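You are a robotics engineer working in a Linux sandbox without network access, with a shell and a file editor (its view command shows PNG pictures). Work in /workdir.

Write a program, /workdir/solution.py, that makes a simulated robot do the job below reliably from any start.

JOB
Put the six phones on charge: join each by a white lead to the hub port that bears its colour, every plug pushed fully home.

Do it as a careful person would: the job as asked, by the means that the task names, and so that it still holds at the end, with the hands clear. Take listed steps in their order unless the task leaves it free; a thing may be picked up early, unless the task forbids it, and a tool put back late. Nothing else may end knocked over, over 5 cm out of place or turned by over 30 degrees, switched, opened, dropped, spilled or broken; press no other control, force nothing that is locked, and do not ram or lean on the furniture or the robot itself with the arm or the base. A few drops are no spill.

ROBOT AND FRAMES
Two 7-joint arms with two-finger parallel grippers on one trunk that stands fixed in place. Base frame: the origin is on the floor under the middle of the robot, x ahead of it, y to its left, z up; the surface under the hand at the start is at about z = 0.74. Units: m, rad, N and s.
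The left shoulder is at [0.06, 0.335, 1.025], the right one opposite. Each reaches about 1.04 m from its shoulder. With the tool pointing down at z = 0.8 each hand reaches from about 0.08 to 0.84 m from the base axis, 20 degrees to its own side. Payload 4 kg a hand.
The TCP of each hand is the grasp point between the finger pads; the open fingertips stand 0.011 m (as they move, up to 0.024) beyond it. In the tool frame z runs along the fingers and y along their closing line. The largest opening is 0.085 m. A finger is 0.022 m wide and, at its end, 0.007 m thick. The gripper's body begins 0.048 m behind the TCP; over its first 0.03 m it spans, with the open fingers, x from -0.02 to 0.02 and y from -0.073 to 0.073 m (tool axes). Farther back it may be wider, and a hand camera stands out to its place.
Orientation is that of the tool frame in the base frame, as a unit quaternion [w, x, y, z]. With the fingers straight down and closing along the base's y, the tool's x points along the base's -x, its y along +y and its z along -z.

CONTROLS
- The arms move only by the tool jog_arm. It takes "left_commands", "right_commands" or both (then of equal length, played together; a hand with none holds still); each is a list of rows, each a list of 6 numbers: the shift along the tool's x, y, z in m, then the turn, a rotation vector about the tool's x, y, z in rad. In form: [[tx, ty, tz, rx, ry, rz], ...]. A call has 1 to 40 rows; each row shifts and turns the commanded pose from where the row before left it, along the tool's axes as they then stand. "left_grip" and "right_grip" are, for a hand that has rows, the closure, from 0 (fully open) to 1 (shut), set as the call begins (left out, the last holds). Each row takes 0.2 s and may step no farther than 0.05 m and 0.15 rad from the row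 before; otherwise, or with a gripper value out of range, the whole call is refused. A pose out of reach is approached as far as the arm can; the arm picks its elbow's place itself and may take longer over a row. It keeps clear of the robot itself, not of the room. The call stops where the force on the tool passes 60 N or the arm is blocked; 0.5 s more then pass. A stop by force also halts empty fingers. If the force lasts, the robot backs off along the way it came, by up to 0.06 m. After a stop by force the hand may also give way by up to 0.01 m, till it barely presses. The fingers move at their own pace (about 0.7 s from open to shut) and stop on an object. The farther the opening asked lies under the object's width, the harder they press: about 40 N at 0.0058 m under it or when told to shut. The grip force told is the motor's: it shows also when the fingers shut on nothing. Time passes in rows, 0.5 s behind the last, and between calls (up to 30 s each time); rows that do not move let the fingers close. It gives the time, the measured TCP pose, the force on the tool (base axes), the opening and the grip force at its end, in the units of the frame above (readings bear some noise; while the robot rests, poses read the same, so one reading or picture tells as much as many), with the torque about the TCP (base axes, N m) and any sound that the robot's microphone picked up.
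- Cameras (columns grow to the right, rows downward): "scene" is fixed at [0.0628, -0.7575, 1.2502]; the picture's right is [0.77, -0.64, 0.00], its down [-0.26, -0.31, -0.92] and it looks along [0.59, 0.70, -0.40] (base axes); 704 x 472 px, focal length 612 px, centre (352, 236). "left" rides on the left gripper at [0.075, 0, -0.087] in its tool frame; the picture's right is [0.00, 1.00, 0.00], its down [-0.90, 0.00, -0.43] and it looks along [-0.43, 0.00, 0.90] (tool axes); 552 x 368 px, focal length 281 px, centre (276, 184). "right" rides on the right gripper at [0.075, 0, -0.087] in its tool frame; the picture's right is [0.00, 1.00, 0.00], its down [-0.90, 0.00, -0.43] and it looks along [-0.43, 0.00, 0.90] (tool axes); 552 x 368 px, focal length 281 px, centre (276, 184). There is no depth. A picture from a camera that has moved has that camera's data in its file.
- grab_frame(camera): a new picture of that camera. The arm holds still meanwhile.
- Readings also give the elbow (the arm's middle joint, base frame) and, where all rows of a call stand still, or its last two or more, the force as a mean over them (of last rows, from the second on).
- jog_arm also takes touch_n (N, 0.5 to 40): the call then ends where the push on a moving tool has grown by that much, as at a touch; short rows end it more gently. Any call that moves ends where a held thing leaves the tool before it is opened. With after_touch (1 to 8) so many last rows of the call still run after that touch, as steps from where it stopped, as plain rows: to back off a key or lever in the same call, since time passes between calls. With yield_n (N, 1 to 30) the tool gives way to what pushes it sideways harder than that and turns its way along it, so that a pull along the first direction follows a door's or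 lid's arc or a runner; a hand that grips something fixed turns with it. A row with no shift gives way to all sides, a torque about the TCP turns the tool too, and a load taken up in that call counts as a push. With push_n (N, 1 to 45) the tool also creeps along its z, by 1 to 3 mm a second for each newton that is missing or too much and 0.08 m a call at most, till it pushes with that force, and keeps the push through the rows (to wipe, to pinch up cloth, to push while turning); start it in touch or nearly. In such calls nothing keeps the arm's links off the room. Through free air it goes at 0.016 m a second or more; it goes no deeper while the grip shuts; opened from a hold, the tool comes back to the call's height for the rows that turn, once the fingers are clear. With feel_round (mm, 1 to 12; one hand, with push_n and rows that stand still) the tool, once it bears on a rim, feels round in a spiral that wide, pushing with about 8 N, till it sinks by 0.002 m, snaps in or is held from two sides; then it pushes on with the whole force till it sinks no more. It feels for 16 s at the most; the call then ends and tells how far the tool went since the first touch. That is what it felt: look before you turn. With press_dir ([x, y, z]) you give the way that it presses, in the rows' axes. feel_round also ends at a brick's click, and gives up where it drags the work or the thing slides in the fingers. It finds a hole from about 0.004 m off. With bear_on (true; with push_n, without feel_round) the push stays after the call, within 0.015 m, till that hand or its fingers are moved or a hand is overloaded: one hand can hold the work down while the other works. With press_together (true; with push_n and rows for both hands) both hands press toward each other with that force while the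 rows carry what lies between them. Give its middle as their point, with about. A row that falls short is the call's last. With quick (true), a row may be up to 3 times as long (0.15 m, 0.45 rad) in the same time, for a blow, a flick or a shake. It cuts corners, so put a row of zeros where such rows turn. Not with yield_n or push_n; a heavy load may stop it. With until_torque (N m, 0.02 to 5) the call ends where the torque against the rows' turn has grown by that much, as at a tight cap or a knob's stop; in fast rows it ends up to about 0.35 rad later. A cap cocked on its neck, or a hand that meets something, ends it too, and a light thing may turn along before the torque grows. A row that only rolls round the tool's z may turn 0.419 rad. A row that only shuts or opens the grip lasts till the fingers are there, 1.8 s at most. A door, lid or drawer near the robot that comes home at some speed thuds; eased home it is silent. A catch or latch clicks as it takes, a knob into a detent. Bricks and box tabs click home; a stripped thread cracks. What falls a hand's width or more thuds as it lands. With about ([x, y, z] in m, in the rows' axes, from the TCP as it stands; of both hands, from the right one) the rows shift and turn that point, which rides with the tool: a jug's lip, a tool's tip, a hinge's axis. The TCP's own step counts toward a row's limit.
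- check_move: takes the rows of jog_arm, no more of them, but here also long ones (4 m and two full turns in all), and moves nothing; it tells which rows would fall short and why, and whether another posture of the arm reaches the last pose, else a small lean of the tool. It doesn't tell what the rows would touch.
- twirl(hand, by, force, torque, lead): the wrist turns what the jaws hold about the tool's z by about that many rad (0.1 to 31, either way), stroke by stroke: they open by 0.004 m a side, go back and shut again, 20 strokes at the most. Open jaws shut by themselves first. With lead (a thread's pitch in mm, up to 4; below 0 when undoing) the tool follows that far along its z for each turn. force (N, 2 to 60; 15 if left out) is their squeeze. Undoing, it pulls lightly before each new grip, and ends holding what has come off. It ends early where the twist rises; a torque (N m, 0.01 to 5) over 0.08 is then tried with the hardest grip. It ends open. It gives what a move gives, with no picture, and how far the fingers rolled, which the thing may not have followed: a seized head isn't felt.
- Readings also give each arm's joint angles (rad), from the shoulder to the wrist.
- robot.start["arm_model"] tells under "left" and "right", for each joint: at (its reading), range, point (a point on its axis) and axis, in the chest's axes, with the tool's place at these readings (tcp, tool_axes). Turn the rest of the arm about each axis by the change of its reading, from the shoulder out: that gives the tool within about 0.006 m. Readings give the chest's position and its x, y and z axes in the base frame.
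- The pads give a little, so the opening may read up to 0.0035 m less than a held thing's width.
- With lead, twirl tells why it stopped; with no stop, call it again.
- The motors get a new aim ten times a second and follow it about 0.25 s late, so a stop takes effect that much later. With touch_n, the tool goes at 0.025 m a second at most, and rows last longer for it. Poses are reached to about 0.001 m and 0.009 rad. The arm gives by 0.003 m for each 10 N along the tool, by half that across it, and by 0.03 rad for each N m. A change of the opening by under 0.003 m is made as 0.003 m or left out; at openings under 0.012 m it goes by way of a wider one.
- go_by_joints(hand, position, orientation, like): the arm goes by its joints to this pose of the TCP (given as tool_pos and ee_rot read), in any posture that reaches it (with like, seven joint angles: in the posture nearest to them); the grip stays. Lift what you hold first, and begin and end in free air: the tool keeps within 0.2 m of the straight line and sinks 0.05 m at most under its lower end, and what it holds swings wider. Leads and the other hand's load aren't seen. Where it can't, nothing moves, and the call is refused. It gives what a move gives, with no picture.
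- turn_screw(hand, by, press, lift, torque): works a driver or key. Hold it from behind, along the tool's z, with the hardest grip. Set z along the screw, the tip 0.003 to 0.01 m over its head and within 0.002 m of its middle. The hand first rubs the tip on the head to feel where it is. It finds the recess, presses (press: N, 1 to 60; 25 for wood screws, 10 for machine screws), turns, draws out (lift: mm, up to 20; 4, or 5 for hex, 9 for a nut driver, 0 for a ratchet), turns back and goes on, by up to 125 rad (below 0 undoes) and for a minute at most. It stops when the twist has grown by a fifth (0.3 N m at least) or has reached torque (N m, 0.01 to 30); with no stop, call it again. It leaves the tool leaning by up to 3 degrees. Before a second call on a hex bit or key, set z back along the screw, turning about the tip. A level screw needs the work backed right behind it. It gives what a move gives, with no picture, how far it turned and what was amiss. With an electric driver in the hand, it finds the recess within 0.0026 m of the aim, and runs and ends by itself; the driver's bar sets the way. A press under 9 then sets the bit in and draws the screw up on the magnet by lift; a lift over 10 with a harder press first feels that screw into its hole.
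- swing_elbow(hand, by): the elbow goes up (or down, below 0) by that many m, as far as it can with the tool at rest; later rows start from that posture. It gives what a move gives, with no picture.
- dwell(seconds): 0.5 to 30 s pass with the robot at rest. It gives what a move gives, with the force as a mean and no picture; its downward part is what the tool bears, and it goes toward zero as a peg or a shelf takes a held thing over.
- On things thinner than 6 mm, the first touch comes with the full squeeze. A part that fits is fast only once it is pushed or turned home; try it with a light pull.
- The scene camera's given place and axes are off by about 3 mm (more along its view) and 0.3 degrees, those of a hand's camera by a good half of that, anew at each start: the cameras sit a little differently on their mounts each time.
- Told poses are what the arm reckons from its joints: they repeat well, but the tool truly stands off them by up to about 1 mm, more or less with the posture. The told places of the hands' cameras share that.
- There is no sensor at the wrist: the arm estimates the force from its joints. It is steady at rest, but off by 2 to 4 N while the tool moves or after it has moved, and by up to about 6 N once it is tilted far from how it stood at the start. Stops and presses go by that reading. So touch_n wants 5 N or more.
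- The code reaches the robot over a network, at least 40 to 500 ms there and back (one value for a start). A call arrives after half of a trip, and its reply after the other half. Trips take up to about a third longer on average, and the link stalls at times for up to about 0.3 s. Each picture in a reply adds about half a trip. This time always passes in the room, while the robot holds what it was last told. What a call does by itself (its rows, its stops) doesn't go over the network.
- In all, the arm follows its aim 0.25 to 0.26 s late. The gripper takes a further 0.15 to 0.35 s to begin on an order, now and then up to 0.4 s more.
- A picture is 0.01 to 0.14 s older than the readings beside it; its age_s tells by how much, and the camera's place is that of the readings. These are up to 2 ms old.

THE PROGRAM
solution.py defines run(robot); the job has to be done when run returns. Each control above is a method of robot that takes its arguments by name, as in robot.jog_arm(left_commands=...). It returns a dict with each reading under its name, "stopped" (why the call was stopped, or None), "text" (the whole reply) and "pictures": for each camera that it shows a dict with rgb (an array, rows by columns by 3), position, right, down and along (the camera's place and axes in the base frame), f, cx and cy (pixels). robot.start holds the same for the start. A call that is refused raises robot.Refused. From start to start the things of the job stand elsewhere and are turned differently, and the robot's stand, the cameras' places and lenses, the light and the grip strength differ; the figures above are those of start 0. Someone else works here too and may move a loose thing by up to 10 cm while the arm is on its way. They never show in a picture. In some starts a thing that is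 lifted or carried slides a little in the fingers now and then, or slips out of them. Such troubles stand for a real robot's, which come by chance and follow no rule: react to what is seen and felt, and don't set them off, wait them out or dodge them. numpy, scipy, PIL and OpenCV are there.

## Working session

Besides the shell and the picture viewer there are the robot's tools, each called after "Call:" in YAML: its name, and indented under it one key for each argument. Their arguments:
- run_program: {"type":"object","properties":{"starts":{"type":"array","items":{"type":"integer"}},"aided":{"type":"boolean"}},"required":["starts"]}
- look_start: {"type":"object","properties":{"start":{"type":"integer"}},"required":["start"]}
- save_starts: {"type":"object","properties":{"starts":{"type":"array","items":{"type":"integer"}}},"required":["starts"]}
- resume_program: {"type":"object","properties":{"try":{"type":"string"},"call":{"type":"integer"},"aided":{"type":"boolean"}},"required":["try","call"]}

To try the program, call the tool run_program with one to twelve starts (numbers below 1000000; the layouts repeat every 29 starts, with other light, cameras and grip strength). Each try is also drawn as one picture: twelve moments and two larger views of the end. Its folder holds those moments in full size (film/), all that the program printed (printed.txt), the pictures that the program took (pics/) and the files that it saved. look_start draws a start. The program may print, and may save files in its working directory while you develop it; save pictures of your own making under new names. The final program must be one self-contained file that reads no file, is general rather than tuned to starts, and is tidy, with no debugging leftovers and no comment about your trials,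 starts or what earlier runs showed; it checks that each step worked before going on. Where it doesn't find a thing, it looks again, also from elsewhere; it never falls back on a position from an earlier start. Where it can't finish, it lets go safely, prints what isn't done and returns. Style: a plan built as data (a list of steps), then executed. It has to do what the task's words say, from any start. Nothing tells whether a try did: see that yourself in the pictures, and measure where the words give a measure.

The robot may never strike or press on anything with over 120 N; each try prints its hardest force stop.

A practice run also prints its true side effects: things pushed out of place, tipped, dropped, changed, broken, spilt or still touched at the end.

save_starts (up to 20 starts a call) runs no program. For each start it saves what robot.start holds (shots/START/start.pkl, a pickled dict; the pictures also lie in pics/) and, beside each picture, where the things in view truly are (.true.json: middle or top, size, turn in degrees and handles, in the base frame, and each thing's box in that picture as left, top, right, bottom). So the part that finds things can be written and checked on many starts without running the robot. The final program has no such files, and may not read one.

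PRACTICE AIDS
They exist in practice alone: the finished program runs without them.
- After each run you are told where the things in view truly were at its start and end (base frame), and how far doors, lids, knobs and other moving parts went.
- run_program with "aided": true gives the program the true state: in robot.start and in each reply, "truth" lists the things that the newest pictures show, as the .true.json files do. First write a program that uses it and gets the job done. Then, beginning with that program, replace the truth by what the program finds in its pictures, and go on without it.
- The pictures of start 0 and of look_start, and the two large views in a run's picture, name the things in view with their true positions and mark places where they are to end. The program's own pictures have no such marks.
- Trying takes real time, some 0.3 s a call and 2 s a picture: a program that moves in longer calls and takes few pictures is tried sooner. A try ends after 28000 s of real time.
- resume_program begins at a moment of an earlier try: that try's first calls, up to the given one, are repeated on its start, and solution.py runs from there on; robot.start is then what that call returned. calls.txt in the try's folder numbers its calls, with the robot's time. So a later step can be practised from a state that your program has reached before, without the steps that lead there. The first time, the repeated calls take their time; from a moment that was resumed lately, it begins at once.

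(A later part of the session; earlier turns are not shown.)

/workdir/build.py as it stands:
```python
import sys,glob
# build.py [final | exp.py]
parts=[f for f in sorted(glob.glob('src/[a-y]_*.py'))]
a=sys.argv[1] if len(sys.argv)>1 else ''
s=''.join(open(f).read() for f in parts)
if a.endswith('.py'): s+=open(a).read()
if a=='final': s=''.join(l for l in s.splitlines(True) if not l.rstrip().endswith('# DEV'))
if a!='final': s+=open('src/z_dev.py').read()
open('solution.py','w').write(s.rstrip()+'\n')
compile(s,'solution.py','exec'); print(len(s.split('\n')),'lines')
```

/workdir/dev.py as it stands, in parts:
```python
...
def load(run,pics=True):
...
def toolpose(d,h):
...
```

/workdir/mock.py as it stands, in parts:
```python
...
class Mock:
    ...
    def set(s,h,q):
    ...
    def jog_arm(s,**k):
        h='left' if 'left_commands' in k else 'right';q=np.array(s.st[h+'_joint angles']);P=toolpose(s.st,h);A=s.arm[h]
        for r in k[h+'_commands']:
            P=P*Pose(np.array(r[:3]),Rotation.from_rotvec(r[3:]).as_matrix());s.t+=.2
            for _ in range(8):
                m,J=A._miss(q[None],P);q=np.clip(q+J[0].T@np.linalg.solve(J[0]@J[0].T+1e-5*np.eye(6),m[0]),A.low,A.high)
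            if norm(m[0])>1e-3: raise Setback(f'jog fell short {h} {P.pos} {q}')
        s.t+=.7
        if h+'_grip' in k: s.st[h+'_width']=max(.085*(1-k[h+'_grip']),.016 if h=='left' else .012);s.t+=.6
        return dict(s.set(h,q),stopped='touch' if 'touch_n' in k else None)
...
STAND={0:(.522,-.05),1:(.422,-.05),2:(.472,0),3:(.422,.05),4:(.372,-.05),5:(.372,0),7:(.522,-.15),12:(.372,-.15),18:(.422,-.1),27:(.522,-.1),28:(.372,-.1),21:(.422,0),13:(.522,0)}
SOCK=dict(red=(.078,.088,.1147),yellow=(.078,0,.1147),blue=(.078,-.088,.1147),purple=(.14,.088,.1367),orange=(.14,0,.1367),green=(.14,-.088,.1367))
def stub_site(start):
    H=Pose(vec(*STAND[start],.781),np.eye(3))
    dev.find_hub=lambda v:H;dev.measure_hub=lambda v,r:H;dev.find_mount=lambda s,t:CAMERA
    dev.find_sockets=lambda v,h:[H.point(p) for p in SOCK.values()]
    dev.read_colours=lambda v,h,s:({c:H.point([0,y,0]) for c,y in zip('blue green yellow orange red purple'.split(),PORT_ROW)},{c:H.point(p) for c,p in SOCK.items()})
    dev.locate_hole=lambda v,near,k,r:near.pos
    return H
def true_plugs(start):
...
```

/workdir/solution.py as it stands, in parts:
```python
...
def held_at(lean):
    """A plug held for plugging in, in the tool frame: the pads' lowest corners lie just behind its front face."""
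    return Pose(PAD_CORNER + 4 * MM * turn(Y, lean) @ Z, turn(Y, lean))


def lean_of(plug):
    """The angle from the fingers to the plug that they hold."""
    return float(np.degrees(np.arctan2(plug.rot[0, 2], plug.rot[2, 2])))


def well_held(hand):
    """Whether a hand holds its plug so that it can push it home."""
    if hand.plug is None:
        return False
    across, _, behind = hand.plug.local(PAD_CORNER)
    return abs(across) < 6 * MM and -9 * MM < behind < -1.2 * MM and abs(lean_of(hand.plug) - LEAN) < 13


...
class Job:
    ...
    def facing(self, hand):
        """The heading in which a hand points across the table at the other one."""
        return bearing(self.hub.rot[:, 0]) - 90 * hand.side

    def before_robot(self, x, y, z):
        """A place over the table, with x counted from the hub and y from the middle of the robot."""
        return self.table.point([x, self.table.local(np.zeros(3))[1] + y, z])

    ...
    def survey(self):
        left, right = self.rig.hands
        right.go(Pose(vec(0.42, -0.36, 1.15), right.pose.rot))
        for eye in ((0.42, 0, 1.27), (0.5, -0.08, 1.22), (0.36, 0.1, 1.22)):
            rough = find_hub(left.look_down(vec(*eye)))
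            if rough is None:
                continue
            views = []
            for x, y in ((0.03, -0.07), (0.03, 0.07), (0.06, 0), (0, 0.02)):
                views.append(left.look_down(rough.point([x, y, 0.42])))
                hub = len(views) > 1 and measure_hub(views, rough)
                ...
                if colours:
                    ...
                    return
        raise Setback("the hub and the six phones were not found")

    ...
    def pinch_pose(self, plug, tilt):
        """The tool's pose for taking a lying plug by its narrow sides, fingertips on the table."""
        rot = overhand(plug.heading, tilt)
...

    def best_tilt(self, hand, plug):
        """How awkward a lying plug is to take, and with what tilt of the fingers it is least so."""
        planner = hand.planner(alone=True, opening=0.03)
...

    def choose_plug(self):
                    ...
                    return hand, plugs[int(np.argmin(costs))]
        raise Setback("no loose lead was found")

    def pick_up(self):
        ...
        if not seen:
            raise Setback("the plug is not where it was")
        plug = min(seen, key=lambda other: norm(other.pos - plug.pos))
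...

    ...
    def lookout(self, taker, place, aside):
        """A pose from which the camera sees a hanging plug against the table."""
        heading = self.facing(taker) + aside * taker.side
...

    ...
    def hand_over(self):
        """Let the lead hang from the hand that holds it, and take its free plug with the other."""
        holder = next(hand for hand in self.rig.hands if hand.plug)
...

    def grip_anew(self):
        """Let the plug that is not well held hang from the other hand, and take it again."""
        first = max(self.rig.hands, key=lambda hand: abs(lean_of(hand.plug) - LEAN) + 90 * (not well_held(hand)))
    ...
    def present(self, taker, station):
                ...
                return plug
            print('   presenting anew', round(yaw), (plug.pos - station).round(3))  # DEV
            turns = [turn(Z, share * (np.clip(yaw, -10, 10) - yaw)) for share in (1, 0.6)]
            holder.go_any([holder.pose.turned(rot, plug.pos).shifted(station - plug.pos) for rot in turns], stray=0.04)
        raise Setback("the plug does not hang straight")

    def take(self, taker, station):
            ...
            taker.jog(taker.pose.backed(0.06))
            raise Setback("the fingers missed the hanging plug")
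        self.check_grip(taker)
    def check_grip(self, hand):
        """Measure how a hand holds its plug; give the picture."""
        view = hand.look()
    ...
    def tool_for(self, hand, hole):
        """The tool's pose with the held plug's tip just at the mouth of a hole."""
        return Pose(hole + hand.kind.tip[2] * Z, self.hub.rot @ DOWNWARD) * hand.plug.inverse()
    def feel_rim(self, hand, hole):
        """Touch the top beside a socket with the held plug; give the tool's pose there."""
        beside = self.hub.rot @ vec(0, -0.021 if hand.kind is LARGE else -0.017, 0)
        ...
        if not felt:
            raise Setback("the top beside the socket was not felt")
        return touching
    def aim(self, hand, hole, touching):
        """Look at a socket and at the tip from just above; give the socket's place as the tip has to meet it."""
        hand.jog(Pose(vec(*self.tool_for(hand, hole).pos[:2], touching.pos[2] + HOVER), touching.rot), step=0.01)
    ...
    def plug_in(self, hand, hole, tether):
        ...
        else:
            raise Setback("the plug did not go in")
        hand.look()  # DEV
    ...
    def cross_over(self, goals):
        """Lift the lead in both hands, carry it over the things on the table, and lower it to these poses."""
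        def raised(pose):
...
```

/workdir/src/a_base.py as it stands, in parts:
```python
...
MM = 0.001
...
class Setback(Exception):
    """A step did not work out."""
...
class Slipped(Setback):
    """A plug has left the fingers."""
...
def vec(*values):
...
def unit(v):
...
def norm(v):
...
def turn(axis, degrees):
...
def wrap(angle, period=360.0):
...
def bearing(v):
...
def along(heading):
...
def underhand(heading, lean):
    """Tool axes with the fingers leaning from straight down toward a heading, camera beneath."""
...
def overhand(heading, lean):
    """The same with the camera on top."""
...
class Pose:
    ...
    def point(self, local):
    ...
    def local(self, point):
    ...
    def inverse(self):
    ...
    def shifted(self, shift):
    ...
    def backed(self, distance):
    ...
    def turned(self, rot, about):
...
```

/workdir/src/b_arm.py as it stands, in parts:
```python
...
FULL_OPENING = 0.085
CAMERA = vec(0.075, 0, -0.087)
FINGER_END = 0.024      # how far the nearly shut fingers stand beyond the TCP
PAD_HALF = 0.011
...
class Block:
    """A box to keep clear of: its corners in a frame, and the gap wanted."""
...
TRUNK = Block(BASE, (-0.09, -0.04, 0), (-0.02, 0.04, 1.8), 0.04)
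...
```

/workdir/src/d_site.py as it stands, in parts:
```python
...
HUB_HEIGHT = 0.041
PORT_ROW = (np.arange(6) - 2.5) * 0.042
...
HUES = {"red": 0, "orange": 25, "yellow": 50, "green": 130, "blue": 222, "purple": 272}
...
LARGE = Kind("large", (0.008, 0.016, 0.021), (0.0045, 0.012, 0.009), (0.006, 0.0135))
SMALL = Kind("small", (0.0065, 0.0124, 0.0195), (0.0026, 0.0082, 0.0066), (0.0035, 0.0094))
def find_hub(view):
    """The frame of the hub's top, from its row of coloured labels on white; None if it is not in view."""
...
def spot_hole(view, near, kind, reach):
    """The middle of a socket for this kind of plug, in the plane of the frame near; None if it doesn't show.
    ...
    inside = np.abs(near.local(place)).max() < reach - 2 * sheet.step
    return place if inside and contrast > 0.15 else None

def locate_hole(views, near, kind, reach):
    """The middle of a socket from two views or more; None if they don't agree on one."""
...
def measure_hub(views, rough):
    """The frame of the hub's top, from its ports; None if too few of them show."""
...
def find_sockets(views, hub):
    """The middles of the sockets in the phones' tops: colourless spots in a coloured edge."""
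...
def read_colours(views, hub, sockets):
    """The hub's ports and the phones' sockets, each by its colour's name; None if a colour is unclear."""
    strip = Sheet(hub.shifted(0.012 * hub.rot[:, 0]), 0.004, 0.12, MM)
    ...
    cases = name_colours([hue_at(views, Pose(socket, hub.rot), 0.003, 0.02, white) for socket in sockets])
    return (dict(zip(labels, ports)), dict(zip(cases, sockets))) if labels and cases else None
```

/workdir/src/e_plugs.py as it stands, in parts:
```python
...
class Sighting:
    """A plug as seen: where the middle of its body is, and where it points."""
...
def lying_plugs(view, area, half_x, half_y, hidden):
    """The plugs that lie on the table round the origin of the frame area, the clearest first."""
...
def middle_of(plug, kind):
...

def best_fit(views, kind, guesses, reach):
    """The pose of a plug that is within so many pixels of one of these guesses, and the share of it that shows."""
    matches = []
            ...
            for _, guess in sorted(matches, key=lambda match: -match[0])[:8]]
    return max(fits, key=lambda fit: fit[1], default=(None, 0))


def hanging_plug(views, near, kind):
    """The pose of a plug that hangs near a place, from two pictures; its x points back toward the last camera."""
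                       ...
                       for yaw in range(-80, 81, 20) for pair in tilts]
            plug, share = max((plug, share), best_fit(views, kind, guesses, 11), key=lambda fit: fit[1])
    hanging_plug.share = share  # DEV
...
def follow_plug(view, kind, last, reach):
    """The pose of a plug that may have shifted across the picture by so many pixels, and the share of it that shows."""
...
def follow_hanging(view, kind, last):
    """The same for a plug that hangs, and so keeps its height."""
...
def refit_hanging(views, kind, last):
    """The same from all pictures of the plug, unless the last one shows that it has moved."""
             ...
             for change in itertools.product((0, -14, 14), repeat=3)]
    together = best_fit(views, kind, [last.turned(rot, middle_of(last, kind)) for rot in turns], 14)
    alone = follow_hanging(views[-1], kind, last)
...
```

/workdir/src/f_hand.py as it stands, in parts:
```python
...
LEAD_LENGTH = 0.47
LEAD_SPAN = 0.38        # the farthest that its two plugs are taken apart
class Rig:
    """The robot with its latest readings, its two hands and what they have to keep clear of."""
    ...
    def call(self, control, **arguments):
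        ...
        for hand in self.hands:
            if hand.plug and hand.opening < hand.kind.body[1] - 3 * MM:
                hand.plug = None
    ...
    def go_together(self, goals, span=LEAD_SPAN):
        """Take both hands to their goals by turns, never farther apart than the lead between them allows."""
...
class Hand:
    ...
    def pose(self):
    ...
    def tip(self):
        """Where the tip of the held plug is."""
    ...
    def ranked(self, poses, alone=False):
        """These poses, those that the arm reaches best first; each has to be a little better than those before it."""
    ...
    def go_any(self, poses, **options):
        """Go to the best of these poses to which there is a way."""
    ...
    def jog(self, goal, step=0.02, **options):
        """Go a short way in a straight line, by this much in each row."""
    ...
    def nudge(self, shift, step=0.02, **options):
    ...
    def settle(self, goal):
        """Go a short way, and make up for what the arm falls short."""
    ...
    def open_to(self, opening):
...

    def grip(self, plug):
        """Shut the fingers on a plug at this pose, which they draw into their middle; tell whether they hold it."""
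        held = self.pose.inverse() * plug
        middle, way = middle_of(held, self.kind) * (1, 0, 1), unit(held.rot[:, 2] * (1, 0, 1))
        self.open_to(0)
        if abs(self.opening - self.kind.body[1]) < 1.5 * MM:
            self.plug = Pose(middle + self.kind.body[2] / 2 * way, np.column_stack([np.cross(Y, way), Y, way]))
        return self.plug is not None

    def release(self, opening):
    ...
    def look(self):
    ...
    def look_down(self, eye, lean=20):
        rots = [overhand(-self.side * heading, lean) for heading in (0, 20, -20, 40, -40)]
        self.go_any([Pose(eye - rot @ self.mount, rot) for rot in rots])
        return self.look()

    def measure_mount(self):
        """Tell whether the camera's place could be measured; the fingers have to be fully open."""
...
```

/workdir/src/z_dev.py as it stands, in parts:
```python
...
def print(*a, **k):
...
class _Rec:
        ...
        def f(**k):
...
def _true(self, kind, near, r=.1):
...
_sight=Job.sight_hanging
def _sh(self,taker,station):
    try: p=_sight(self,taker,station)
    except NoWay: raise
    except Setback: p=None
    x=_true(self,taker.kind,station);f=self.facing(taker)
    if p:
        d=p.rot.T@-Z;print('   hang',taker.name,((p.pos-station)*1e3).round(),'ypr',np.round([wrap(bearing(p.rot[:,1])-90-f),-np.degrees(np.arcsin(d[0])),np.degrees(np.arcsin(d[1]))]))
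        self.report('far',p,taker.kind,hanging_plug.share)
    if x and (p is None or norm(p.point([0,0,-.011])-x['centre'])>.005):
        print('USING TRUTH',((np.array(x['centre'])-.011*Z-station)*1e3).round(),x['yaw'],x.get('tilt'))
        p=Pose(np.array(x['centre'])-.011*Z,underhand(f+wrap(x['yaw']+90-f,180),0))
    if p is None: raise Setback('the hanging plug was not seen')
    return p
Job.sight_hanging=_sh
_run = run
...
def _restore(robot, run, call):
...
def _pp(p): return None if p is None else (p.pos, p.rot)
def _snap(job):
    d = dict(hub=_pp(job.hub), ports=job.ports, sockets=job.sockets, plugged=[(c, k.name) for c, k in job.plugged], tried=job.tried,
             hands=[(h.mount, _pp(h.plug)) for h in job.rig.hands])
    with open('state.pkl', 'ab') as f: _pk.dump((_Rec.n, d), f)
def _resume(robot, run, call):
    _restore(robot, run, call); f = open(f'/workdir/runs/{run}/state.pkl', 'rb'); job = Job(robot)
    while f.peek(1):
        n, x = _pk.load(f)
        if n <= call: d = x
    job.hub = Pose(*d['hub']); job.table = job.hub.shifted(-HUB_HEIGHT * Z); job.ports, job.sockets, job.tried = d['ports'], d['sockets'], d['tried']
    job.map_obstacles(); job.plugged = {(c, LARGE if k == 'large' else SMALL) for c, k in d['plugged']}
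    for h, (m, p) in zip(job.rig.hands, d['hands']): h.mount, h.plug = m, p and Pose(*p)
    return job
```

```bash
cd /workdir && export OMP_NUM_THREADS=1 OPENBLAS_NUM_THREADS=1 && python3 - <<'E'
s=open('src/e_plugs.py').read()
s=s.replace('''def best_fit(views, kind, guesses, reach):
    """The pose of a plug that is within so many pixels of one of these guesses, and the share of it that shows."""''','''def best_fit(views, kind, guesses, reach, near):
    """The pose of a plug that is within so many pixels of one of these guesses, and the share of it that shows.

    The share counts for less where the plug is far from the place near."""''')
s=s.replace('''    return max(fits, key=lambda fit: fit[1], default=(None, 0))


def hanging_plug''','''    fits = [(plug, share - 3 * max(0, norm(plug.pos - near) - 0.05)) for plug, share in fits]
    return max(fits, key=lambda fit: fit[1], default=(None, 0))


def hanging_plug''')
s=s.replace("guesses, 11)","guesses, 11, near)").replace("for rot in turns], 14)","for rot in turns], 14, last.pos)")
open('src/e_plugs.py','w').write(s)
E
cat > t27.py <<'E'
from dev import *
# touch heights at pick-up
for run in sorted(glob.glob('runs/019*')):
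    L=load(run,False);st=dict(L[0][2]);out=[]
    for i,(n,k,r) in enumerate(L):
        if isinstance(r,str): continue
        st.update(r)
        if k.get('touch_n')==7:
            h='left' if 'left_commands' in k else 'right';P=toolpose(st,h)
            w=[x[2][h+'_width'] for x in L[i+1:i+4]][1]
            out.append(f"{h[0]} {(P.point([-PAD_HALF,0,FINGER_END])[2]-.74)*1e3:.1f}/{np.degrees(np.arccos(-P.rot[2,2])):.0f}{'' if r['stopped'] else '?'} w{w*1e3:.1f}")
    print(run,out, pickle.load(open('runs/019_start2/state.pkl','rb'))[1]['hub'][0])
E
python3 t27.py
```

```text
runs/019_start0 ['l -0.4/15 w15.9', 'l -0.5/15 w15.9', 'l -0.3/0 w15.9', 'r -0.2/15 w12.4', 'r -0.5/0 w12.4', 'r 5.7/0 w0.0', 'r 5.5/0 w0.0', 'r 5.7/nan w0.0'] [ 0.4724 -0.0006  0.7803]
runs/019_start1 ['l -0.0/0 w15.9', 'l 0.2/0 w15.9', 'l 1.0/0 w15.9', 'r 0.0/0 w12.4', 'r 0.2/0 w12.4', 'r -0.1/0 w12.4'] [ 0.4724 -0.0006  0.7803]
runs/019_start2 ['l -0.4/0 w16.1'] [ 0.4724 -0.0006  0.7803]
runs/019_start3 ['l 0.1/0 w16.1', 'l 0.8/1 w16.1', 'l -0.0/0 w16.1', 'r -0.1/nan w12.5', 'r -0.1/0 w12.5'] [ 0.4724 -0.0006  0.7803]
runs/019_start4 ['l -0.3/0 w15.8', 'l -0.5/0 w15.8', 'r 0.3/0 w12.2', 'r 0.1/0 w12.2', 'l -0.4/nan w15.8', 'r 7.7/1 w0.0', 'r 7.7/1 w0.0'] [ 0.4724 -0.0006  0.7803]
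runs/019_start7 ['l -0.4/0 w16.0', 'l -0.4/15 w16.0'] [ 0.4724 -0.0006  0.7803]/workdir/t27.py:11: RuntimeWarning: invalid value encountered in arccos
  out.append(f"{h[0]} {(P.point([-PAD_HALF,0,FINGER_END])[2]-.74)*1e3:.1f}/{np.degrees(np.arccos(-P.rot[2,2])):.0f}{'' if r['stopped'] else '?'} w{w*1e3:.1f}")
```

```bash
cd /workdir && python3 - <<'E'
s=open('src/f_hand.py').read()
s=s.replace("if hand.plug and hand.opening < hand.kind.body[1] - 3 * MM:","if hand.plug and hand.opening < SMALL.body[1] - 3 * MM:")
s=s.replace('''    def grip(self, plug):
        """Shut the fingers on a plug at this pose, which they draw into their middle; tell whether they hold it."""
        held = self.pose.inverse() * plug
        middle, way = middle_of(held, self.kind) * (1, 0, 1), unit(held.rot[:, 2] * (1, 0, 1))
        self.open_to(0)
        if abs(self.opening - self.kind.body[1]) < 1.5 * MM:
            self.plug = Pose(middle + self.kind.body[2] / 2 * way, np.column_stack([np.cross(Y, way), Y, way]))
''','''    def grip(self, plug, kind):
        """Shut the fingers on a plug at this pose, which they draw into their middle; tell whether they hold it."""
        held = self.pose.inverse() * plug
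        middle, way = middle_of(held, kind) * (1, 0, 1), unit(held.rot[:, 2] * (1, 0, 1))
        self.open_to(0)
        if abs(self.opening - kind.body[1]) < 1.5 * MM:
            self.plug = Pose(middle + kind.body[2] / 2 * way, np.column_stack([np.cross(Y, way), Y, way]))
''')
s=s.replace('''        rots = [overhand(-self.side * heading, lean) for heading in (0, 20, -20, 40, -40)]
        self.go_any([Pose(eye - rot @ self.mount, rot) for rot in rots])
''','''        rots = [(back, overhand(-self.side * heading, lean + 140 * back))
                for back in (0, 0.06, 0.12) for heading in (0, 20, -20, 40, -40)]
        self.go_any([Pose(eye - back * X - rot @ self.mount, rot) for back, rot in rots])
''')
open('src/f_hand.py','w').write(s)
s=open('src/d_site.py').read()
s=s.replace("contrast > 0.15","contrast > 0.13")
open('src/d_site.py','w').write(s)
E
cat > src/g_job.py <<'E'
# ---------------------------------------------------------------- the job

LEAN = 35               # of the fingers from the axis of a plug that is held for plugging in
DOWNWARD = underhand(0, 0)
PAD_CORNER = vec(PAD_HALF, 0, FINGER_END)
FRONT = -0.1            # the free strip in front of the hub
HANG_HEIGHT = 0.06      # of a hanging plug while it is taken
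CARRY_HEIGHT = 0.19     # of a hanging plug while it is carried
CROSS_HEIGHT = 0.34     # of both plugs while a lead is carried over the phones
HOVER = 6 * MM
MOUTH = 1.25 * MM       # a tip that is deeper than this has entered a socket
DITHER = ((0, 0), (0, 0), (0.8, 0), (-0.8, 0), (0, 0.7), (0, -0.7), (1.6, 0), (-1.6, 0))
OVERLOOKS = ((0.2, 0.26), (0.3, 0.1), (0, 0.24))
# The room that a seated plug and the start of its cord take up over a socket.
SEATED = {LARGE: ((-0.008, -0.008, 0), (0.008, 0.008, 0.03)), SMALL: ((-0.02, -0.012, 0), (0.02, 0.04, 0.06))}


def held_at(lean):
    """A plug held for plugging in, in the tool frame: the pads' lowest corners lie just behind its front face."""
    return Pose(PAD_CORNER + 4 * MM * turn(Y, lean) @ Z, turn(Y, lean))


def lean_of(plug):
    """The angle from the fingers to the plug that they hold."""
    return float(np.degrees(np.arctan2(plug.rot[0, 2], plug.rot[2, 2])))


def pitch_of(plug):
    """By how much the tip of a hanging plug is raised toward the plug's x."""
    return float(np.degrees(np.arctan2(plug.rot[2, 0], -plug.rot[2, 2])))


def grip_for(plug):
    """The tool's pose for taking a hanging plug, clear of its cord and of the table."""
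    return plug * held_at(np.clip(LEAN, 24 + pitch_of(plug), 65 + pitch_of(plug))).inverse()


def well_held(hand):
    """Whether a hand holds its plug so that it can push it home."""
    if hand.plug is None:
        return False
    across, _, behind = hand.plug.local(PAD_CORNER)
    return abs(across) < 6 * MM and -9 * MM < behind < -1.2 * MM and -13 < lean_of(hand.plug) - LEAN < 8


def hanging_from(hand, rot, place):
    """The pose, with these tool axes, from which a hand lets the free plug of its lead hang at a place."""
    out = -rot @ hand.plug.rot[:, 2]
    bend = np.arccos(np.clip(-out[2], -1, 1))
    aside = 0.036 * np.sin(bend / 2) + 0.031 * np.sin(bend)
    drop = LEAD_LENGTH + 0.022 - 0.036 * (1 - np.cos(bend / 2)) - 0.031 * (1 - np.cos(bend))
    return Pose(place - rot @ hand.plug.pos - aside * unit(out * vec(1, 1, 0) + 1e-9) + drop * Z, rot)


class Job:
    def __init__(self, robot):
        self.rig = Rig(robot)
        self.hub = self.table = None
        self.holes = {}         # the place of each socket, by its colour and the kind of plug that it takes
        self.plugged = set()
        self.not_leads = []     # blocks that are passed over in the search for loose plugs
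        self.bare = set()       # overlooks from which no plug was seen
        self.tried = []         # places where a hand has reached for a plug
        self.setbacks = 0

    def facing(self, hand):
        """The heading in which a hand points across the table at the other one."""
        return bearing(self.hub.rot[:, 0]) - 90 * hand.side

    def before_robot(self, x, y, z):
        """A place over the table, with x counted from the hub and y from the middle of the robot."""
        return self.table.point([x, self.table.local(np.zeros(3))[1] + y, z])

    def colours(self):
        """The colours of the hub's ports from left to right."""
        return sorted(HUES, key=lambda colour: -self.hub.local(self.holes[colour, LARGE])[1])

    # ------------------------------------------------------------ looking round

    def measure_cameras(self):
        for hand in self.rig.hands:
            hand.measure_mount()

    def survey(self):
        left, right = self.rig.hands
        right.go(Pose(vec(0.42, -0.36, 1.15), right.pose.rot))
        for eye in ((0.42, 0, 1.27), (0.5, -0.08, 1.22), (0.36, 0.1, 1.22)):
            rough = find_hub(left.look_down(vec(*eye)))
            if rough is None:
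                continue
            views = []
            for x, y in ((0.03, -0.07), (0.03, 0.07), (0.06, 0), (0, 0.02)):
                views.append(left.look_down(rough.point([x, y, 0.42])))
                hub = len(views) > 1 and measure_hub(views, rough)
                sockets = find_sockets(views, hub) if hub else []
                holes = len(sockets) == len(PORT_ROW) and read_colours(views, hub, sockets)
                if holes:
                    self.hub, self.table, self.holes = hub, hub.shifted(-HUB_HEIGHT * Z), holes
                    self.map_obstacles()
                    return
        raise Setback("the hub and the six phones were not found")

    def map_obstacles(self):
        tops = np.array([self.table.local(self.holes[colour, SMALL]) for colour in HUES])
        low, high = tops.min(0), tops.max(0)
        phones = [Block(self.table, (x - 0.007, y - 0.04, 0), (x + 0.007, y + 0.04, z), 0.03) for x, y, z in tops]
        hub = Block(self.table, (-0.04, -0.137, 0), (0.023, 0.137, HUB_HEIGHT), 0.03)
        rack = Block(self.table, (low[0] - 0.025, low[1] - 0.05, 0), (high[0] + 0.035, high[1] + 0.05, 0.07), 0.03)
        seated = [Block(Pose(self.holes[key], self.hub.rot), *SEATED[key[1]], 0.02) for key in self.plugged]
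        self.not_leads = [hub, *phones, *seated, Block(self.table, (-0.02, -0.153, 0), (0.005, 0.153, 0.006), 0)]
        self.rig.blocks = [TRUNK, hub, rack, *phones, *seated, Block(self.table, (-1, -1, -0.2), (1, 1, 0), 0.02),
                           Block(self.table, (0.45, -1, 0), (1, 1, 2), 0.03)]

    def park(self, hand):
        hand.go_any([Pose(self.before_robot(x, y * hand.side, z), underhand(self.facing(hand), LEAN))
                     for y, z in ((0.3, 0.36), (0.38, 0.38), (0.45, 0.42)) for x in (0, 0.1)])

    # ------------------------------------------------------------ picking a lead up

    def pinch_pose(self, place, heading, tilt):
        """The tool's pose for taking a lying plug by its narrow sides, fingertips on the table."""
        rot = overhand(heading, tilt)
        corner = vec(*place[:2], self.table.pos[2]) - (0.011 - tilt * 0.0002) * along(heading)
        return Pose(corner - rot @ vec(-PAD_HALF, 0, FINGER_END), rot)

    def best_tilt(self, hand, plug):
        """How awkward a lying plug is to take, and with what tilt of the fingers it is least so."""
        planner = hand.planner(alone=True, opening=0.03)
        pinches = {tilt: self.pinch_pose(plug.pos, plug.heading, tilt).shifted(2 * MM * Z) for tilt in (0, 15, 30)}
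        return min((planner.effort(pinch, pinch.backed(0.08)) + tilt / 100, tilt) for tilt, pinch in pinches.items())

    def tries_at(self, plug):
        return sum(norm(plug.pos - place) < 0.015 for place in self.tried)

    def drawbacks(self, hand, plug):
        """What speaks against taking this plug next. Outer leads go first, lest they be swept off the table."""
        outward = hand.side * self.table.local(plug.pos)[1]
        return (0.3 * self.best_tilt(hand, plug)[0] + 3 * plug.crowding + 4 * max(0, 0.4 - outward) + 3 * (outward < 0)
                + 4.5 * (plug.score < 0.8) + 2.5 * (plug.kind is not hand.kind) + 2 * self.tries_at(plug))

    def overlook(self, hand, x, y):
        """Look down on a part of the table on a hand's side; give the plugs there, each with its drawbacks."""
        self.park(hand.other)
        hand.open_to(FULL_OPENING)
        try:
            view = hand.look_down(self.table.point([x, y * hand.side, 0.41]), 12)
        except NoWay:
            return []
        area = self.table.shifted(self.hub.rot @ vec(x - 0.04, (y - 0.03) * hand.side, 0))
        plugs = lying_plugs(view, area, 0.22, 0.27, self.not_leads)
        print('  plugs', hand.name, (x, y), *[f'{p.kind.name[0]}{self.table.local(p.pos)[:2].round(3)} {p.heading:.0f} {p.score:.2f} {p.crowding:.2f} c{self.drawbacks(hand, p):.2f};' for p in plugs])  # DEV
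        return [(self.drawbacks(hand, plug), hand, plug) for plug in plugs]

    def choose_plug(self):
        """Look for a plug on the table, on the left side first; give the hand that is to take it, and the plug."""
        best, bare = (np.inf, None, None), set(self.bare)
        for again, hand in itertools.product((False, True), self.rig.hands):
            for spot in OVERLOOKS:
                if ((hand, spot) in bare) == again and best[0] > 2.3:
                    choices = self.overlook(hand, *spot)
                    best = min([best] + choices, key=lambda choice: choice[0])
                    if all(choice[0] > 4.5 for choice in choices):
                        self.bare.add((hand, spot))
            if best[0] <= 4.5:
                break
        if best[1] is None:
            raise Setback("no loose lead was found")
        return best[1:]

    def pick_up(self):
        """Take a lead by the plug that belongs to the hand on its side.

        Where only its other plug can be taken, the lead is laid out by that one first."""
        hand, plug = self.choose_plug()
        tried_before = self.tries_at(plug)
        self.tried.append(plug.pos)
        self.park(hand.other)
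        _, tilt = self.best_tilt(hand, plug)
        gape = plug.kind.body[1] + 0.012
        hand.open_to(gape)
        pinch = self.pinch_pose(plug.pos, plug.heading, tilt)
        hand.go(pinch.backed(0.08), then=pinch)
        near = Pose(vec(*plug.pos[:2], self.table.pos[2]), np.eye(3))
        seen = [other for other in lying_plugs(hand.look(), near, 0.03, 0.03, self.not_leads)
                if other.kind is plug.kind and abs(wrap(other.heading - plug.heading)) < 25]
        if not seen:
            raise Setback("the plug is not where it was")
        plug = min(seen, key=lambda other: norm(other.pos - plug.pos))
        pinch = self.pinch_pose(plug.pos, plug.heading, tilt)
        hand.jog(pinch.backed(0.03))
        hand.jog(pinch.shifted(9 * MM * Z))
        hand.nudge(-0.016 * Z, step=1.5 * MM, touch_n=7)
        standoff = hand.pose.pos[2] - pinch.pos[2]
        print('   pinch', hand.name, plug.kind.name, tilt, round(standoff * 1e3, 1))  # DEV
        hand.nudge(1.5 * MM * Z)
        lying = Pose(plug.pos + plug.kind.body[2] / 2 * along(plug.heading), underhand(plug.heading, 90))
        if standoff < (4.5 if tried_before else 2.8) * MM and not hand.grip(lying, plug.kind):
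            print('   width', hand.opening)  # DEV
            hand.release(gape)
        hand.jog(hand.pose.backed(0.08))
        if not hand.plug:
            raise Setback("the fingers could not get round the plug")
        self.tried = [place for place in self.tried if norm(place - plug.pos) > 0.1]
        if plug.kind is not hand.kind:
            self.lay_out(hand)

    def lift_lead(self, hand):
        """Raise a held plug till the lead hangs free, if it can be, midway between the phones and the table's side."""
        x, y, _ = self.table.local(hand.pose.pos)
        aside = (min(x, 0.15), np.sign(y) * np.clip(abs(y), 0.24, 0.3)) if x > FRONT / 2 else (x, y)
        rots = [underhand(self.facing(hand), 5)] if lean_of(hand.plug) < 50 else []
        rots += [overhand(-hand.side * heading, lean) for lean in (70, 85, 50) for heading in (45, 20, 0)]
        places = [self.table.point([*spot, CARRY_HEIGHT]) - back * X for spot in (aside, (x, y)) for back in (0, 0.08)]
        hand.go_any([hanging_from(hand, rot, place) for place in places for rot in rots], stray=0.06)

    def lay_out(self, hand):
        """Lay the lead that one hand holds down beside the phones, straight, and let go of it."""
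        self.lift_lead(hand)
        heading, y = bearing(self.hub.rot[:, 0]), 0.3 * hand.side
        hand.go_any([hanging_from(hand, overhand(heading, lean), self.table.point([x, y, 0.02]))
                     for x in (-0.04, 0.02) for lean in (70, 50, 85)], stray=0.06)
        hand.go_any([Pose(self.table.point([0.14, y, 0.27]), overhand(heading, lean)) for lean in (45, 25)], stray=0.06)
        hand.go_any([self.pinch_pose(self.table.point([x, y, 0]), heading, tilt).shifted(0.02 * Z)
                     for x in (0.27, 0.2) for tilt in (15, 30)], stray=0.06)
        self.let_hang(hand)
        self.bare.clear()

    # ------------------------------------------------------------ taking a hanging plug

    def grip_at(self, taker, place):
        return grip_for(Pose(place, underhand(self.facing(taker), 0)))

    def lookout(self, taker, place, aside):
        """A pose from which the camera sees a hanging plug against the table."""
        heading = self.facing(taker) + aside * taker.side
        rot = underhand(heading, 25)
        return Pose(place + 0.17 * (Z - along(heading)) - rot @ CAMERA, rot)

    def station_for(self, taker):
        """A free place in front of the hub where this hand can take a hanging plug; another after each setback."""
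        planner = taker.planner(alone=True, opening=0.04)

        def effort(place):
            grip = self.grip_at(taker, place)
            aside = min(planner.effort(self.lookout(taker, place, angle)) + (angle < 0) for angle in (35, -35))
            return planner.effort(grip, self.lookout(taker, place, 0)) + aside + 3 * abs(place[1])

        places = sorted((self.before_robot(FRONT, y, HANG_HEIGHT) for y in np.arange(-0.16, 0.17, 0.04)), key=effort)
        return places[self.setbacks % 3]

    def holding_pose(self, holder, place):
        rot = underhand(self.facing(holder), 5) if lean_of(holder.plug) < 50 else overhand(self.facing(holder), 70)
        return hanging_from(holder, rot, place)

    def hand_over(self):
        """Let the lead hang from the hand that holds it, and take its free plug with the other."""
        holder = next(hand for hand in self.rig.hands if hand.plug)
        station = self.station_for(holder.other)
        hold = self.holding_pose(holder, station)
        self.park(holder.other)
        if norm(holder.pose.pos - hold.pos) > 0.13:
            self.lift_lead(holder)
            if self.table.local(holder.pose.pos)[0] > 0:
                y = self.table.local(holder.pose.pos)[1]
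                corners = [self.table.point([x, np.sign(y) * 0.22, CARRY_HEIGHT]) for x in (FRONT, -0.05, 0)]
                holder.go_any([hanging_from(holder, rot, corner) for corner in corners
                               for rot in (hold.rot, holder.pose.rot)], stray=0.06)
            holder.go(hold.shifted((CARRY_HEIGHT - HANG_HEIGHT) * Z), stray=0.06)
        holder.go(hold, stray=0.03)
        self.take(holder.other, station)

    def grip_anew(self):
        """Let the plug that is not well held hang from the other hand, and take it again."""
        first = min(self.rig.hands, key=lambda hand: (well_held(hand), hand.pose.pos[2]))
        second, station = first.other, self.station_for(first)
        rolled = first.pose.pos[2] > second.pose.pos[2] + 0.3 and lean_of(first.plug) > 50
        if max(self.table.local(hand.pose.pos)[0] for hand in self.rig.hands) > 0.02:
            self.rig.go_together({hand: self.raised(hand.pose) for hand in self.rig.hands})
            self.rig.go_together({hand: self.raised(self.grip_at(hand, station + 0.14 * hand.side * Y))
                                  for hand in self.rig.hands})
        elif rolled:
            rot = underhand(self.facing(first), np.clip(lean_of(first.plug) - 55, 5, LEAN))
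            first.go(Pose(second.pose.pos + vec(0, 0.22 * first.side, 0.2), rot), stray=0.08,
                     tether=(second.pose.pos, 0.42))
        rot = underhand(self.facing(first), LEAN)
        self.rig.go_together({second: self.holding_pose(second, station),
                              first: Pose(station + 0.03 * Z - rot @ first.plug.pos, rot)}, span=0.41)
        self.let_hang(first)
        if rolled:
            self.turn_lead(second, station, station, 40 * first.side)
        self.take(first, station)

    def let_hang(self, hand):
        hand.release(0.05)
        hand.jog(hand.pose.backed(0.06).shifted(0.03 * Z))

    def turn_lead(self, holder, place, station, degrees):
        """Turn the plug that hangs at a place, as far as the arm can, and bring it to the station."""
        holder.go_any([holder.pose.turned(turn(Z, share * degrees), place).shifted(station - place)
                       for share in (1, 0.7, 0.4)], stray=0.04)

    def sight_hanging(self, taker, station):
        planner = taker.planner()
        aside = min((35, -35), key=lambda angle: planner.effort(self.lookout(taker, station, angle)) + (angle < 0))
        views = []
        for angle in (aside, 0):
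            taker.go(self.lookout(taker, station, angle), stray=0.05, then=self.grip_at(taker, station))
            self.rig.wait(1 if views else 4)
            views.append(taker.look())
        plug = hanging_plug(views, station, taker.kind)
        if plug is None:
            raise Setback("the hanging plug was not seen")
        return plug, views

    def present(self, taker, station):
        """Have the other hand turn and shift the lead till its plug hangs handily; give it, and pictures of it."""
        for _ in range(4):
            plug, views = self.sight_hanging(taker, station)
            yaw = wrap(bearing(plug.rot[:, 1]) - 90 - self.facing(taker))
            if abs(yaw) < 35 and (np.abs(plug.pos - station) < (0.04, 0.06, 0.03)).all():
                return plug, views
            print('   presenting anew', round(yaw), (plug.pos - station).round(3))  # DEV
            self.turn_lead(taker.other, plug.pos, station, np.clip(yaw, -10, 10) - yaw)
        raise Setback("the plug does not hang straight")

    def catch(self, taker, station):
        taker.open_to(0.04)
        plug, views = self.present(taker, station)
        taker.go(grip_for(plug).backed(0.04), stray=0.03, then=grip_for(plug))
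        plug, share = refit_hanging(views + [taker.look()], taker.kind, plug)
        self.report('near', plug, taker.kind, share)  # DEV
        if share > 0.4:
            taker.jog(grip_for(plug), step=0.01)
            plug, share = follow_hanging(taker.look(), taker.kind, plug)
            self.report('near', plug, taker.kind, share)  # DEV
        if share > 0.35 and norm(grip_for(plug).pos - taker.pose.pos) > 2 * MM:
            taker.jog(grip_for(plug), step=5 * MM)
        if share <= 0.35 or not taker.grip(plug, taker.kind):
            print('   width', taker.opening)  # DEV
            self.let_hang(taker)
            raise Setback("the fingers missed the hanging plug")
        self.check_grip(taker)

    def straighten(self, hand):
        """Bend the cord behind a plug that has just been caught against its kink, and pull it taut."""
        plug, hold = hand.pose * hand.plug, hand.other.pose
        lean = np.clip(lean_of(hand.plug) + np.clip(pitch_of(plug), -30, 30), 20, 72)
        rot = underhand(bearing(plug.rot[:, 1]) - 90, lean)
        hand.go(Pose(plug.pos + 0.035 * Z - rot @ hand.plug.pos, rot), stray=0.03)
        felt = hand.other.nudge(0.13 * Z, step=4 * MM, touch_n=6)
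        print('   straighten', round(pitch_of(plug)), round(lean), (hand.other.pose.pos - hold.pos).round(3), bool(felt['stopped']))  # DEV
        hand.other.jog(hold.shifted(0.015 * Z))

    def take(self, taker, station):
        """Take the plug that hangs at the station, tip first."""
        for _ in range(4):
            self.catch(taker, station)
            if well_held(taker):
                return
            if not -40 < pitch_of(taker.pose * taker.plug) < 17:
                self.straighten(taker)
            self.let_hang(taker)
        raise Setback("the plug could not be taken tip first")

    def check_grip(self, hand):
        """Measure how a hand holds its plug; give the picture."""
        view = hand.look()
        plug, share = follow_plug(view, hand.kind, hand.pose * hand.plug, 16)
        self.report('held', plug, hand.kind, share, hand)  # DEV
        hand.plug = hand.pose.inverse() * plug
        return view

    # ------------------------------------------------------------ plugging in

    def tool_for(self, hand, hole):
        """The tool's pose with the held plug's tip just at the mouth of a hole."""
        return Pose(hole + hand.kind.tip[2] * Z, self.hub.rot @ DOWNWARD) * hand.plug.inverse()

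    def feel_rim(self, hand, hole):
        """Touch the top beside a socket with the held plug; give the tool's pose there."""
        beside = self.hub.rot @ vec(0, -0.021 if hand.kind is LARGE else -0.017, 0)
        hand.jog(self.tool_for(hand, hole).shifted(beside + 7 * MM * Z), step=0.01)
        felt = hand.nudge(-0.016 * Z, step=MM, touch_n=6)["stopped"]
        touching = hand.pose
        print('   touch', ((hand.tip - hole - beside) * 1e3).round(1), hand.force, bool(felt))  # DEV
        hand.nudge((HOVER + 2 * MM) * Z, step=3 * MM)
        if not felt:
            raise Setback("the top beside the socket was not felt")
        return touching

    def aim(self, hand, hole, touching):
        """Look at a socket and at the tip from just above; give the socket's place as the tip has to meet it."""
        def on_rim(place):
            sight = place - self.tool_for(hand, place).shifted(HOVER * Z).point(hand.mount)
            return place + sight * ((touching * hand.plug).point(hand.kind.tip[2] * Z)[2] - place[2]) / sight[2]

        over = self.tool_for(hand, on_rim(hole))
        hand.jog(over.shifted(HOVER * Z), step=0.01)
        view = self.check_grip(hand)
        seen = spot_hole(view, Pose(on_rim(hole), self.hub.rot), hand.kind, 0.005)
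        print('   aim', None if seen is None else ((seen - on_rim(hole)) * 1e3).round(1), round(spot_hole.c, 2))  # DEV
        return on_rim(hole) if seen is None else seen

    def press(self, hand, hole):
        """Push the held plug down and ease off again; tell whether it snapped home, and how deep it went."""
        rest, heard, pushed, snapped = hand.force, len(self.rig.sounds), 0, False
        depth, force = hole[2] - hand.tip[2], 0
        first_depth = depth
        while force < (12 if depth < MOUTH else 52) and pushed < 0.09 and not (snapped and force > 15):
            aside = 0.6 * (hole - hand.tip) if depth < MOUTH else 0.15 * MM * (hand.force - rest)
            down = 3 * MM if depth < MOUTH else 4 * MM
            hand.nudge(vec(*aside[:2], -down), step=2 * MM)
            pushed += down
            depth, force = hole[2] - hand.tip[2], hand.force[2] - rest[2]
            snapped = any("snap" in sound for sound in self.rig.sounds[heard:])
            print('    push', ((hand.tip - hole) * 1e3).round(1), (hand.force - rest).round())  # DEV
        hand.nudge(max(pushed + first_depth - depth - 1.5 * MM, 0) * Z, step=4 * MM)
        return snapped, depth

    def push_home(self, hand, hole):
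        """Push the held plug into a hole; tell whether it went home. A tip that meets the rim is lifted off.

        Where the plug stops short deep in the hole, the fingers take it farther back and push again."""
        hand.settle(self.tool_for(hand, hole).shifted(1.5 * MM * Z))
        snapped, depth = self.press(hand, hole)
        if not snapped and depth > hand.kind.tip[2] - 3.5 * MM:
            print('   STUCK')  # DEV
            plug = hand.pose * hand.plug
            hand.release(hand.kind.body[1] + 0.006)
            hand.nudge(3.5 * MM * Z, step=2 * MM)
            if not hand.grip(plug, hand.kind):
                raise Slipped("the plug got away at the socket")
            snapped, depth = self.press(hand, hole)
            snapped = snapped or abs(depth - hand.kind.tip[2]) < MM
        if not snapped:
            hand.nudge((depth + HOVER + 2 * MM) * Z, step=2 * MM)
        return snapped

    def plug_in(self, hand, colour, tether):
        hole, views = self.holes[colour, hand.kind], []
        for shift in (vec(0.02, 0, 0.085), vec(0, 0, 0.025)):
            mouth = self.tool_for(hand, hole)
            hand.go(mouth.shifted(self.hub.rot @ shift), stray=0.04, tether=tether, then=mouth)
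            views.append(self.check_grip(hand))
        seen = locate_hole(views, Pose(hole, self.hub.rot), hand.kind, 0.008)
        print('   hole', None if seen is None else ((seen - hole) * 1e3).round(1))  # DEV
        hole, felt_with = hole if seen is None else seen, None
        for dither in DITHER:
            for _ in range(3):
                if felt_with is None or norm(hand.plug.pos - felt_with.pos) > MM:
                    felt_with, touching = hand.plug, self.feel_rim(hand, hole)
                    hole = self.aim(hand, hole, touching)
            if self.push_home(hand, hole + self.hub.rot @ vec(*dither, 0) * MM):
                break
            hole = self.aim(hand, hole, touching)
        else:
            raise Setback("the plug did not go in")
        hand.release(hand.kind.body[1] + 0.012)
        hand.jog(hand.pose.backed(0.07))
        hand.look()  # DEV
        self.plugged.add((colour, hand.kind))
        self.map_obstacles()

    def raised(self, pose):
        return Pose(vec(*pose.pos[:2], self.table.pos[2] + CROSS_HEIGHT), pose.rot)

    def cross_over(self, goals):
        """Lift the lead in both hands, carry it over the things on the table, and lower it to these poses."""
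        low = min(self.rig.hands, key=lambda hand: hand.pose.pos[2])
        if self.hub.local(low.pose.pos)[0] < FRONT / 2:
            self.rig.go_together({hand: self.raised(self.grip_at(hand, low.pose.pos + 0.14 * hand.side * Y))
                                  for hand in self.rig.hands})
        self.rig.go_together({hand: self.raised(goal) for hand, goal in goals.items()})
        self.rig.go_together(goals)

    def plug_phone(self, colour):
        left, right = self.rig.hands
        socket = self.holes[colour, SMALL]
        beside = self.hub.local(socket)[1] + 0.24
        wait = left.ranked([Pose(self.hub.point([x, beside, 0.24]), self.hub.rot @ underhand(heading, LEAN))
                            for x in (0.04, 0.1) for heading in (-60, -90)], alone=True)[0]
        self.cross_over({left: wait, right: self.tool_for(right, socket).shifted(vec(0.02, 0, 0.085))})
        self.plug_in(right, colour, (left.pose.pos, LEAD_SPAN))

    def plug_hub(self, colour):
        left, right = self.rig.hands
        self.park(right)
        mouth, tether = self.tool_for(left, self.holes[colour, LARGE]), (self.holes[colour, SMALL], 0.36)
        left.go(mouth.shifted(vec(-0.02, 0, 0.19)), stray=0.05, tether=tether, then=mouth)
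        self.plug_in(left, colour, tether)
        left.go_any([left.pose.shifted(vec(0, y, z)) for y in (0, 0.06) for z in (0.16, 0.1)], stray=0.04)


E
cat > src/h_plan.py <<'E'
# ---------------------------------------------------------------- the plan

@dataclass
class Step:
    name: str
    done: object    # tells whether the step's aim holds
    do: object


def steps_for(job, colour):
    left, right = job.rig.hands

    def in_phone():
        return (colour, SMALL) in job.plugged

    return [
        Step("pick a lead up", lambda: in_phone() or left.plug or right.plug, job.pick_up),
        Step("take its other plug", lambda: in_phone() or (left.plug and right.plug), job.hand_over),
        Step("hold both plugs tip first", lambda: in_phone() or (well_held(left) and well_held(right)), job.grip_anew),
        Step(f"plug into the {colour} phone", in_phone, lambda: job.plug_phone(colour)),
        Step(f"plug into the {colour} port", lambda: (colour, LARGE) in job.plugged, lambda: job.plug_hub(colour)),
    ]


def execute(job, steps, patience):
    """Do the first step whose aim doesn't hold, till all hold; tell whether they do."""
    job.setbacks = 0
    for _ in range(len(steps) + 2 * patience):
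        step = next((step for step in steps if not step.done()), None)
        if step is None:
            return True
        print('>', step.name, job.rig.reading['t']); _snap(job)  # DEV
        try:
            step.do()
        except Setback as setback:
            print(f"{step.name}: {setback}")
            job.setbacks += 1
            if job.setbacks > patience:
                break
    return False


def run(robot):
    job = Job(robot)
    job.measure_cameras()
    job.survey()
    carry_on(job)


def carry_on(job):
    for colour in job.colours():
        if (colour, LARGE) not in job.plugged and not execute(job, steps_for(job, colour), 6):
            print("GAVE UP", colour)
            return
    for hand in job.rig.hands:
        job.park(hand)
    print("ALL DONE", job.rig.reading['t'])


E
python3 - <<'E'
s=open('/workdir/src/d_site.py').read()
s=s.replace('''    """The hub's ports and the phones' sockets, each by its colour's name; None if a colour is unclear."""''','''    """The hub's ports and the phones' sockets by colour and kind of plug; None if a colour is unclear."""''')
s=s.replace('''    return (dict(zip(labels, ports)), dict(zip(cases, sockets))) if labels and cases else None
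''','''    if not labels or not cases:
        return None
    return {(colour, kind): place for kind, colours, places in ((LARGE, labels, ports), (SMALL, cases, sockets))
            for colour, place in zip(colours, places)}
''')
open('/workdir/src/d_site.py','w').write(s)
s=open('/workdir/src/z_dev.py').read()
a=s.index('def _sh(');b=s.index('Job.sight_hanging=_sh')
s=s[:a]+'''def _sh(self,taker,station):
    try: p,views=_sight(self,taker,station)
    except NoWay: raise
    except Setback:
        x=_true(self,taker.kind,station)
        print('   unseen',round(hanging_plug.share,2),x and (((np.array(x['centre'])-.011*Z-station)*1e3).round(),x['yaw'],x.get('tilt')));raise
    d=p.rot.T@-Z;print('   hang',taker.name,((p.pos-station)*1e3).round(),'ypr',np.round([wrap(bearing(p.rot[:,1])-90-self.facing(taker)),pitch_of(p),np.degrees(np.arcsin(d[1]))]))
    self.report('far',p,taker.kind,hanging_plug.share)
    return p,views
'''+s[b:]
a=s.index('def _snap')
s=s[:a]+'''def _snap(job):
    d = dict(hub=_pp(job.hub), holes={(c, k.name): p for (c, k), p in job.holes.items()}, plugged=[(c, k.name) for c, k in job.plugged], tried=job.tried,
             bare=[(h.name, s) for h, s in job.bare], hands=[(h.mount, _pp(h.plug)) for h in job.rig.hands])
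    with open('state.pkl', 'ab') as f: _pk.dump((_Rec.n, d), f)
def _resume(robot, run, call):
    _restore(robot, run, call); f = open(f'/workdir/runs/{run}/state.pkl', 'rb'); job = Job(robot); K = dict(large=LARGE, small=SMALL)
    while f.peek(1):
        n, x = _pk.load(f)
        if n <= call: d = x
    job.hub = Pose(*d['hub']); job.table = job.hub.shifted(-HUB_HEIGHT * Z); job.tried = d['tried']
    job.holes = {(c, K[k]): p for (c, k), p in d['holes'].items()}; job.bare = {(getattr(job.rig, h), s) for h, s in d['bare']}
    job.plugged = {(c, K[k]) for c, k in d['plugged']}; job.map_obstacles()
    for h, (m, p) in zip(job.rig.hands, d['hands']): h.mount, h.plug = m, p and Pose(*p)
    return job
'''
open('/workdir/src/z_dev.py','w').write(s)
s=open('/workdir/mock.py').read()
s=s.replace("""    dev.read_colours=lambda v,h,s:({c:H.point([0,y,0]) for c,y in zip('blue green yellow orange red purple'.split(),PORT_ROW)},{c:H.point(p) for c,p in SOCK.items()})""","""    dev.read_colours=lambda v,h,s:{**{(c,LARGE):H.point([0,y,0]) for c,y in zip('blue green yellow orange red purple'.split(),PORT_ROW)},**{(c,SMALL):H.point(p) for c,p in SOCK.items()}}""")
s=s.replace(".016 if h=='left' else .012)","getattr(s,'w',None) or (.016 if h=='left' else .012))")
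open('/workdir/mock.py','w').write(s)
E
cat > t9.py <<'E'
from mock import *
import traceback
from multiprocessing import Pool
def one(start,verbose,colours):
    H=stub_site(start);r=Mock(start,verbose);j=Job(r);L,R=j.rig.hands
    P=true_plugs(start)
    dev.lying_plugs=lambda v,a,hx,hy,hid:[p for p in P if (np.abs(a.local(p.pos)[:2])<(hx,hy)).all()]
    dev.hanging_plug=lambda v,near,k:Pose(near,underhand(j.facing(L if k is LARGE else R),0))
    dev.follow_plug=lambda v,k,last,f:(last,1);dev.refit_hanging=lambda v,k,last:(last,1)
    dev.spot_hole=lambda v,near,k,r:near.pos;dev.spot_hole.c=1
    Job.report=lambda *a:None;Job.push_home=lambda s,h,m:(h.jog(s.tool_for(h,m).shifted(-.007*Z)),True)[1]
    Job.feel_rim=lambda s,h,m:s.tool_for(h,m)
    dev.print=lambda *a,**k:None
    j.measure_cameras();j.survey()
    for n,colour in enumerate(colours):
        side=1 if n<3 else -1;kind=LARGE if n<3 else SMALL
        mine=[p for p in true_plugs(start) if p.kind is kind and side*H.local(p.pos)[1]>0]
        P[:]=[mine[n%3] if n%3<len(mine) else Sighting(kind,H.point([.12+.06*(n%3),(.36-.08*(n%3))*side,-.037]),0,.9,0)];j.bare.clear()
        j.pick_up();j.tried=[]
        if n%3==0 and 'lay' in sys.argv:
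            h=L if n<3 else R;j.lay_out(h);P[:]=[Sighting(kind,H.point([-.05,.3*side,-.037]),180,.9,0)];j.pick_up();j.tried=[]
        j.hand_over()
        if n%3==1 and 'lay' in sys.argv:
            h=R if n<3 else L;p=h.pose*h.plug;q=p.turned(turn(p.rot[:,1],0),p.pos);h.plug=held_at(55);j.straighten(h);j.let_hang(h);j.take(h,j.station_for(h))
        j.grip_anew();j.plug_phone(colour);j.plug_hub(colour)
    return r.t,r.n
def go(s):
    t=time.time()
    try: builtins.print(s,STAND[s],one(s,'v' in sys.argv,'purple red orange yellow green blue'.split()),round(time.time()-t),flush=True)
    except Setback as e: builtins.print(s,STAND[s],e,[f'{f.name}:{f.lineno}' for f in traceback.extract_tb(e.__traceback__)][2:-1],flush=True)
if __name__=='__main__':
    with Pool(2) as P: P.map(go,[int(a) for a in sys.argv[1:] if a.isdigit()] or list(STAND),1)
E
export OMP_NUM_THREADS=1 OPENBLAS_NUM_THREADS=1; python3 build.py && time python3 t9.py lay
```

```text
1755 lines
1 (0.422, -0.05) no safe way to [0.397 0.055 1.01 ] ['plug_hub:1616', 'go:1036']
2 (0.472, 0) no safe way to [0.447 0.105 1.01 ] ['plug_hub:1616', 'go:1036']
3 (0.422, 0.05) no safe way to [0.397 0.155 1.01 ] ['plug_hub:1616', 'go:1036']
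4 (0.372, -0.05) no safe way to [0.347 0.055 1.01 ] ['plug_hub:1616', 'go:1036']
0 (0.522, -0.05) (np.float64(1353.8033481735145), 314) 25
5 (0.372, 0) no safe way to [0.347 0.105 1.01 ] ['plug_hub:1616', 'go:1036']
12 (0.372, -0.15) no safe way to [ 0.347 -0.045  1.01 ] ['plug_hub:1616', 'go:1036']
18 (0.422, -0.1) no safe way to [0.397 0.005 1.01 ] ['plug_hub:1616', 'go:1036']
7 (0.522, -0.15) (np.float64(1354.249614217587), 303) 27
27 (0.522, -0.1) (np.float64(1397.7042143692381), 312) 20
28 (0.372, -0.1) no safe way to [0.347 0.005 1.01 ] ['plug_hub:1616', 'go:1036']
21 (0.422, 0) no safe way to [0.397 0.105 1.01 ] ['plug_hub:1616', 'go:1036']
13 (0.522, 0) (np.float64(1424.0127875435332), 329) 23
real	1m18.282s
user	2m17.206s
sys	0m0.097s
```

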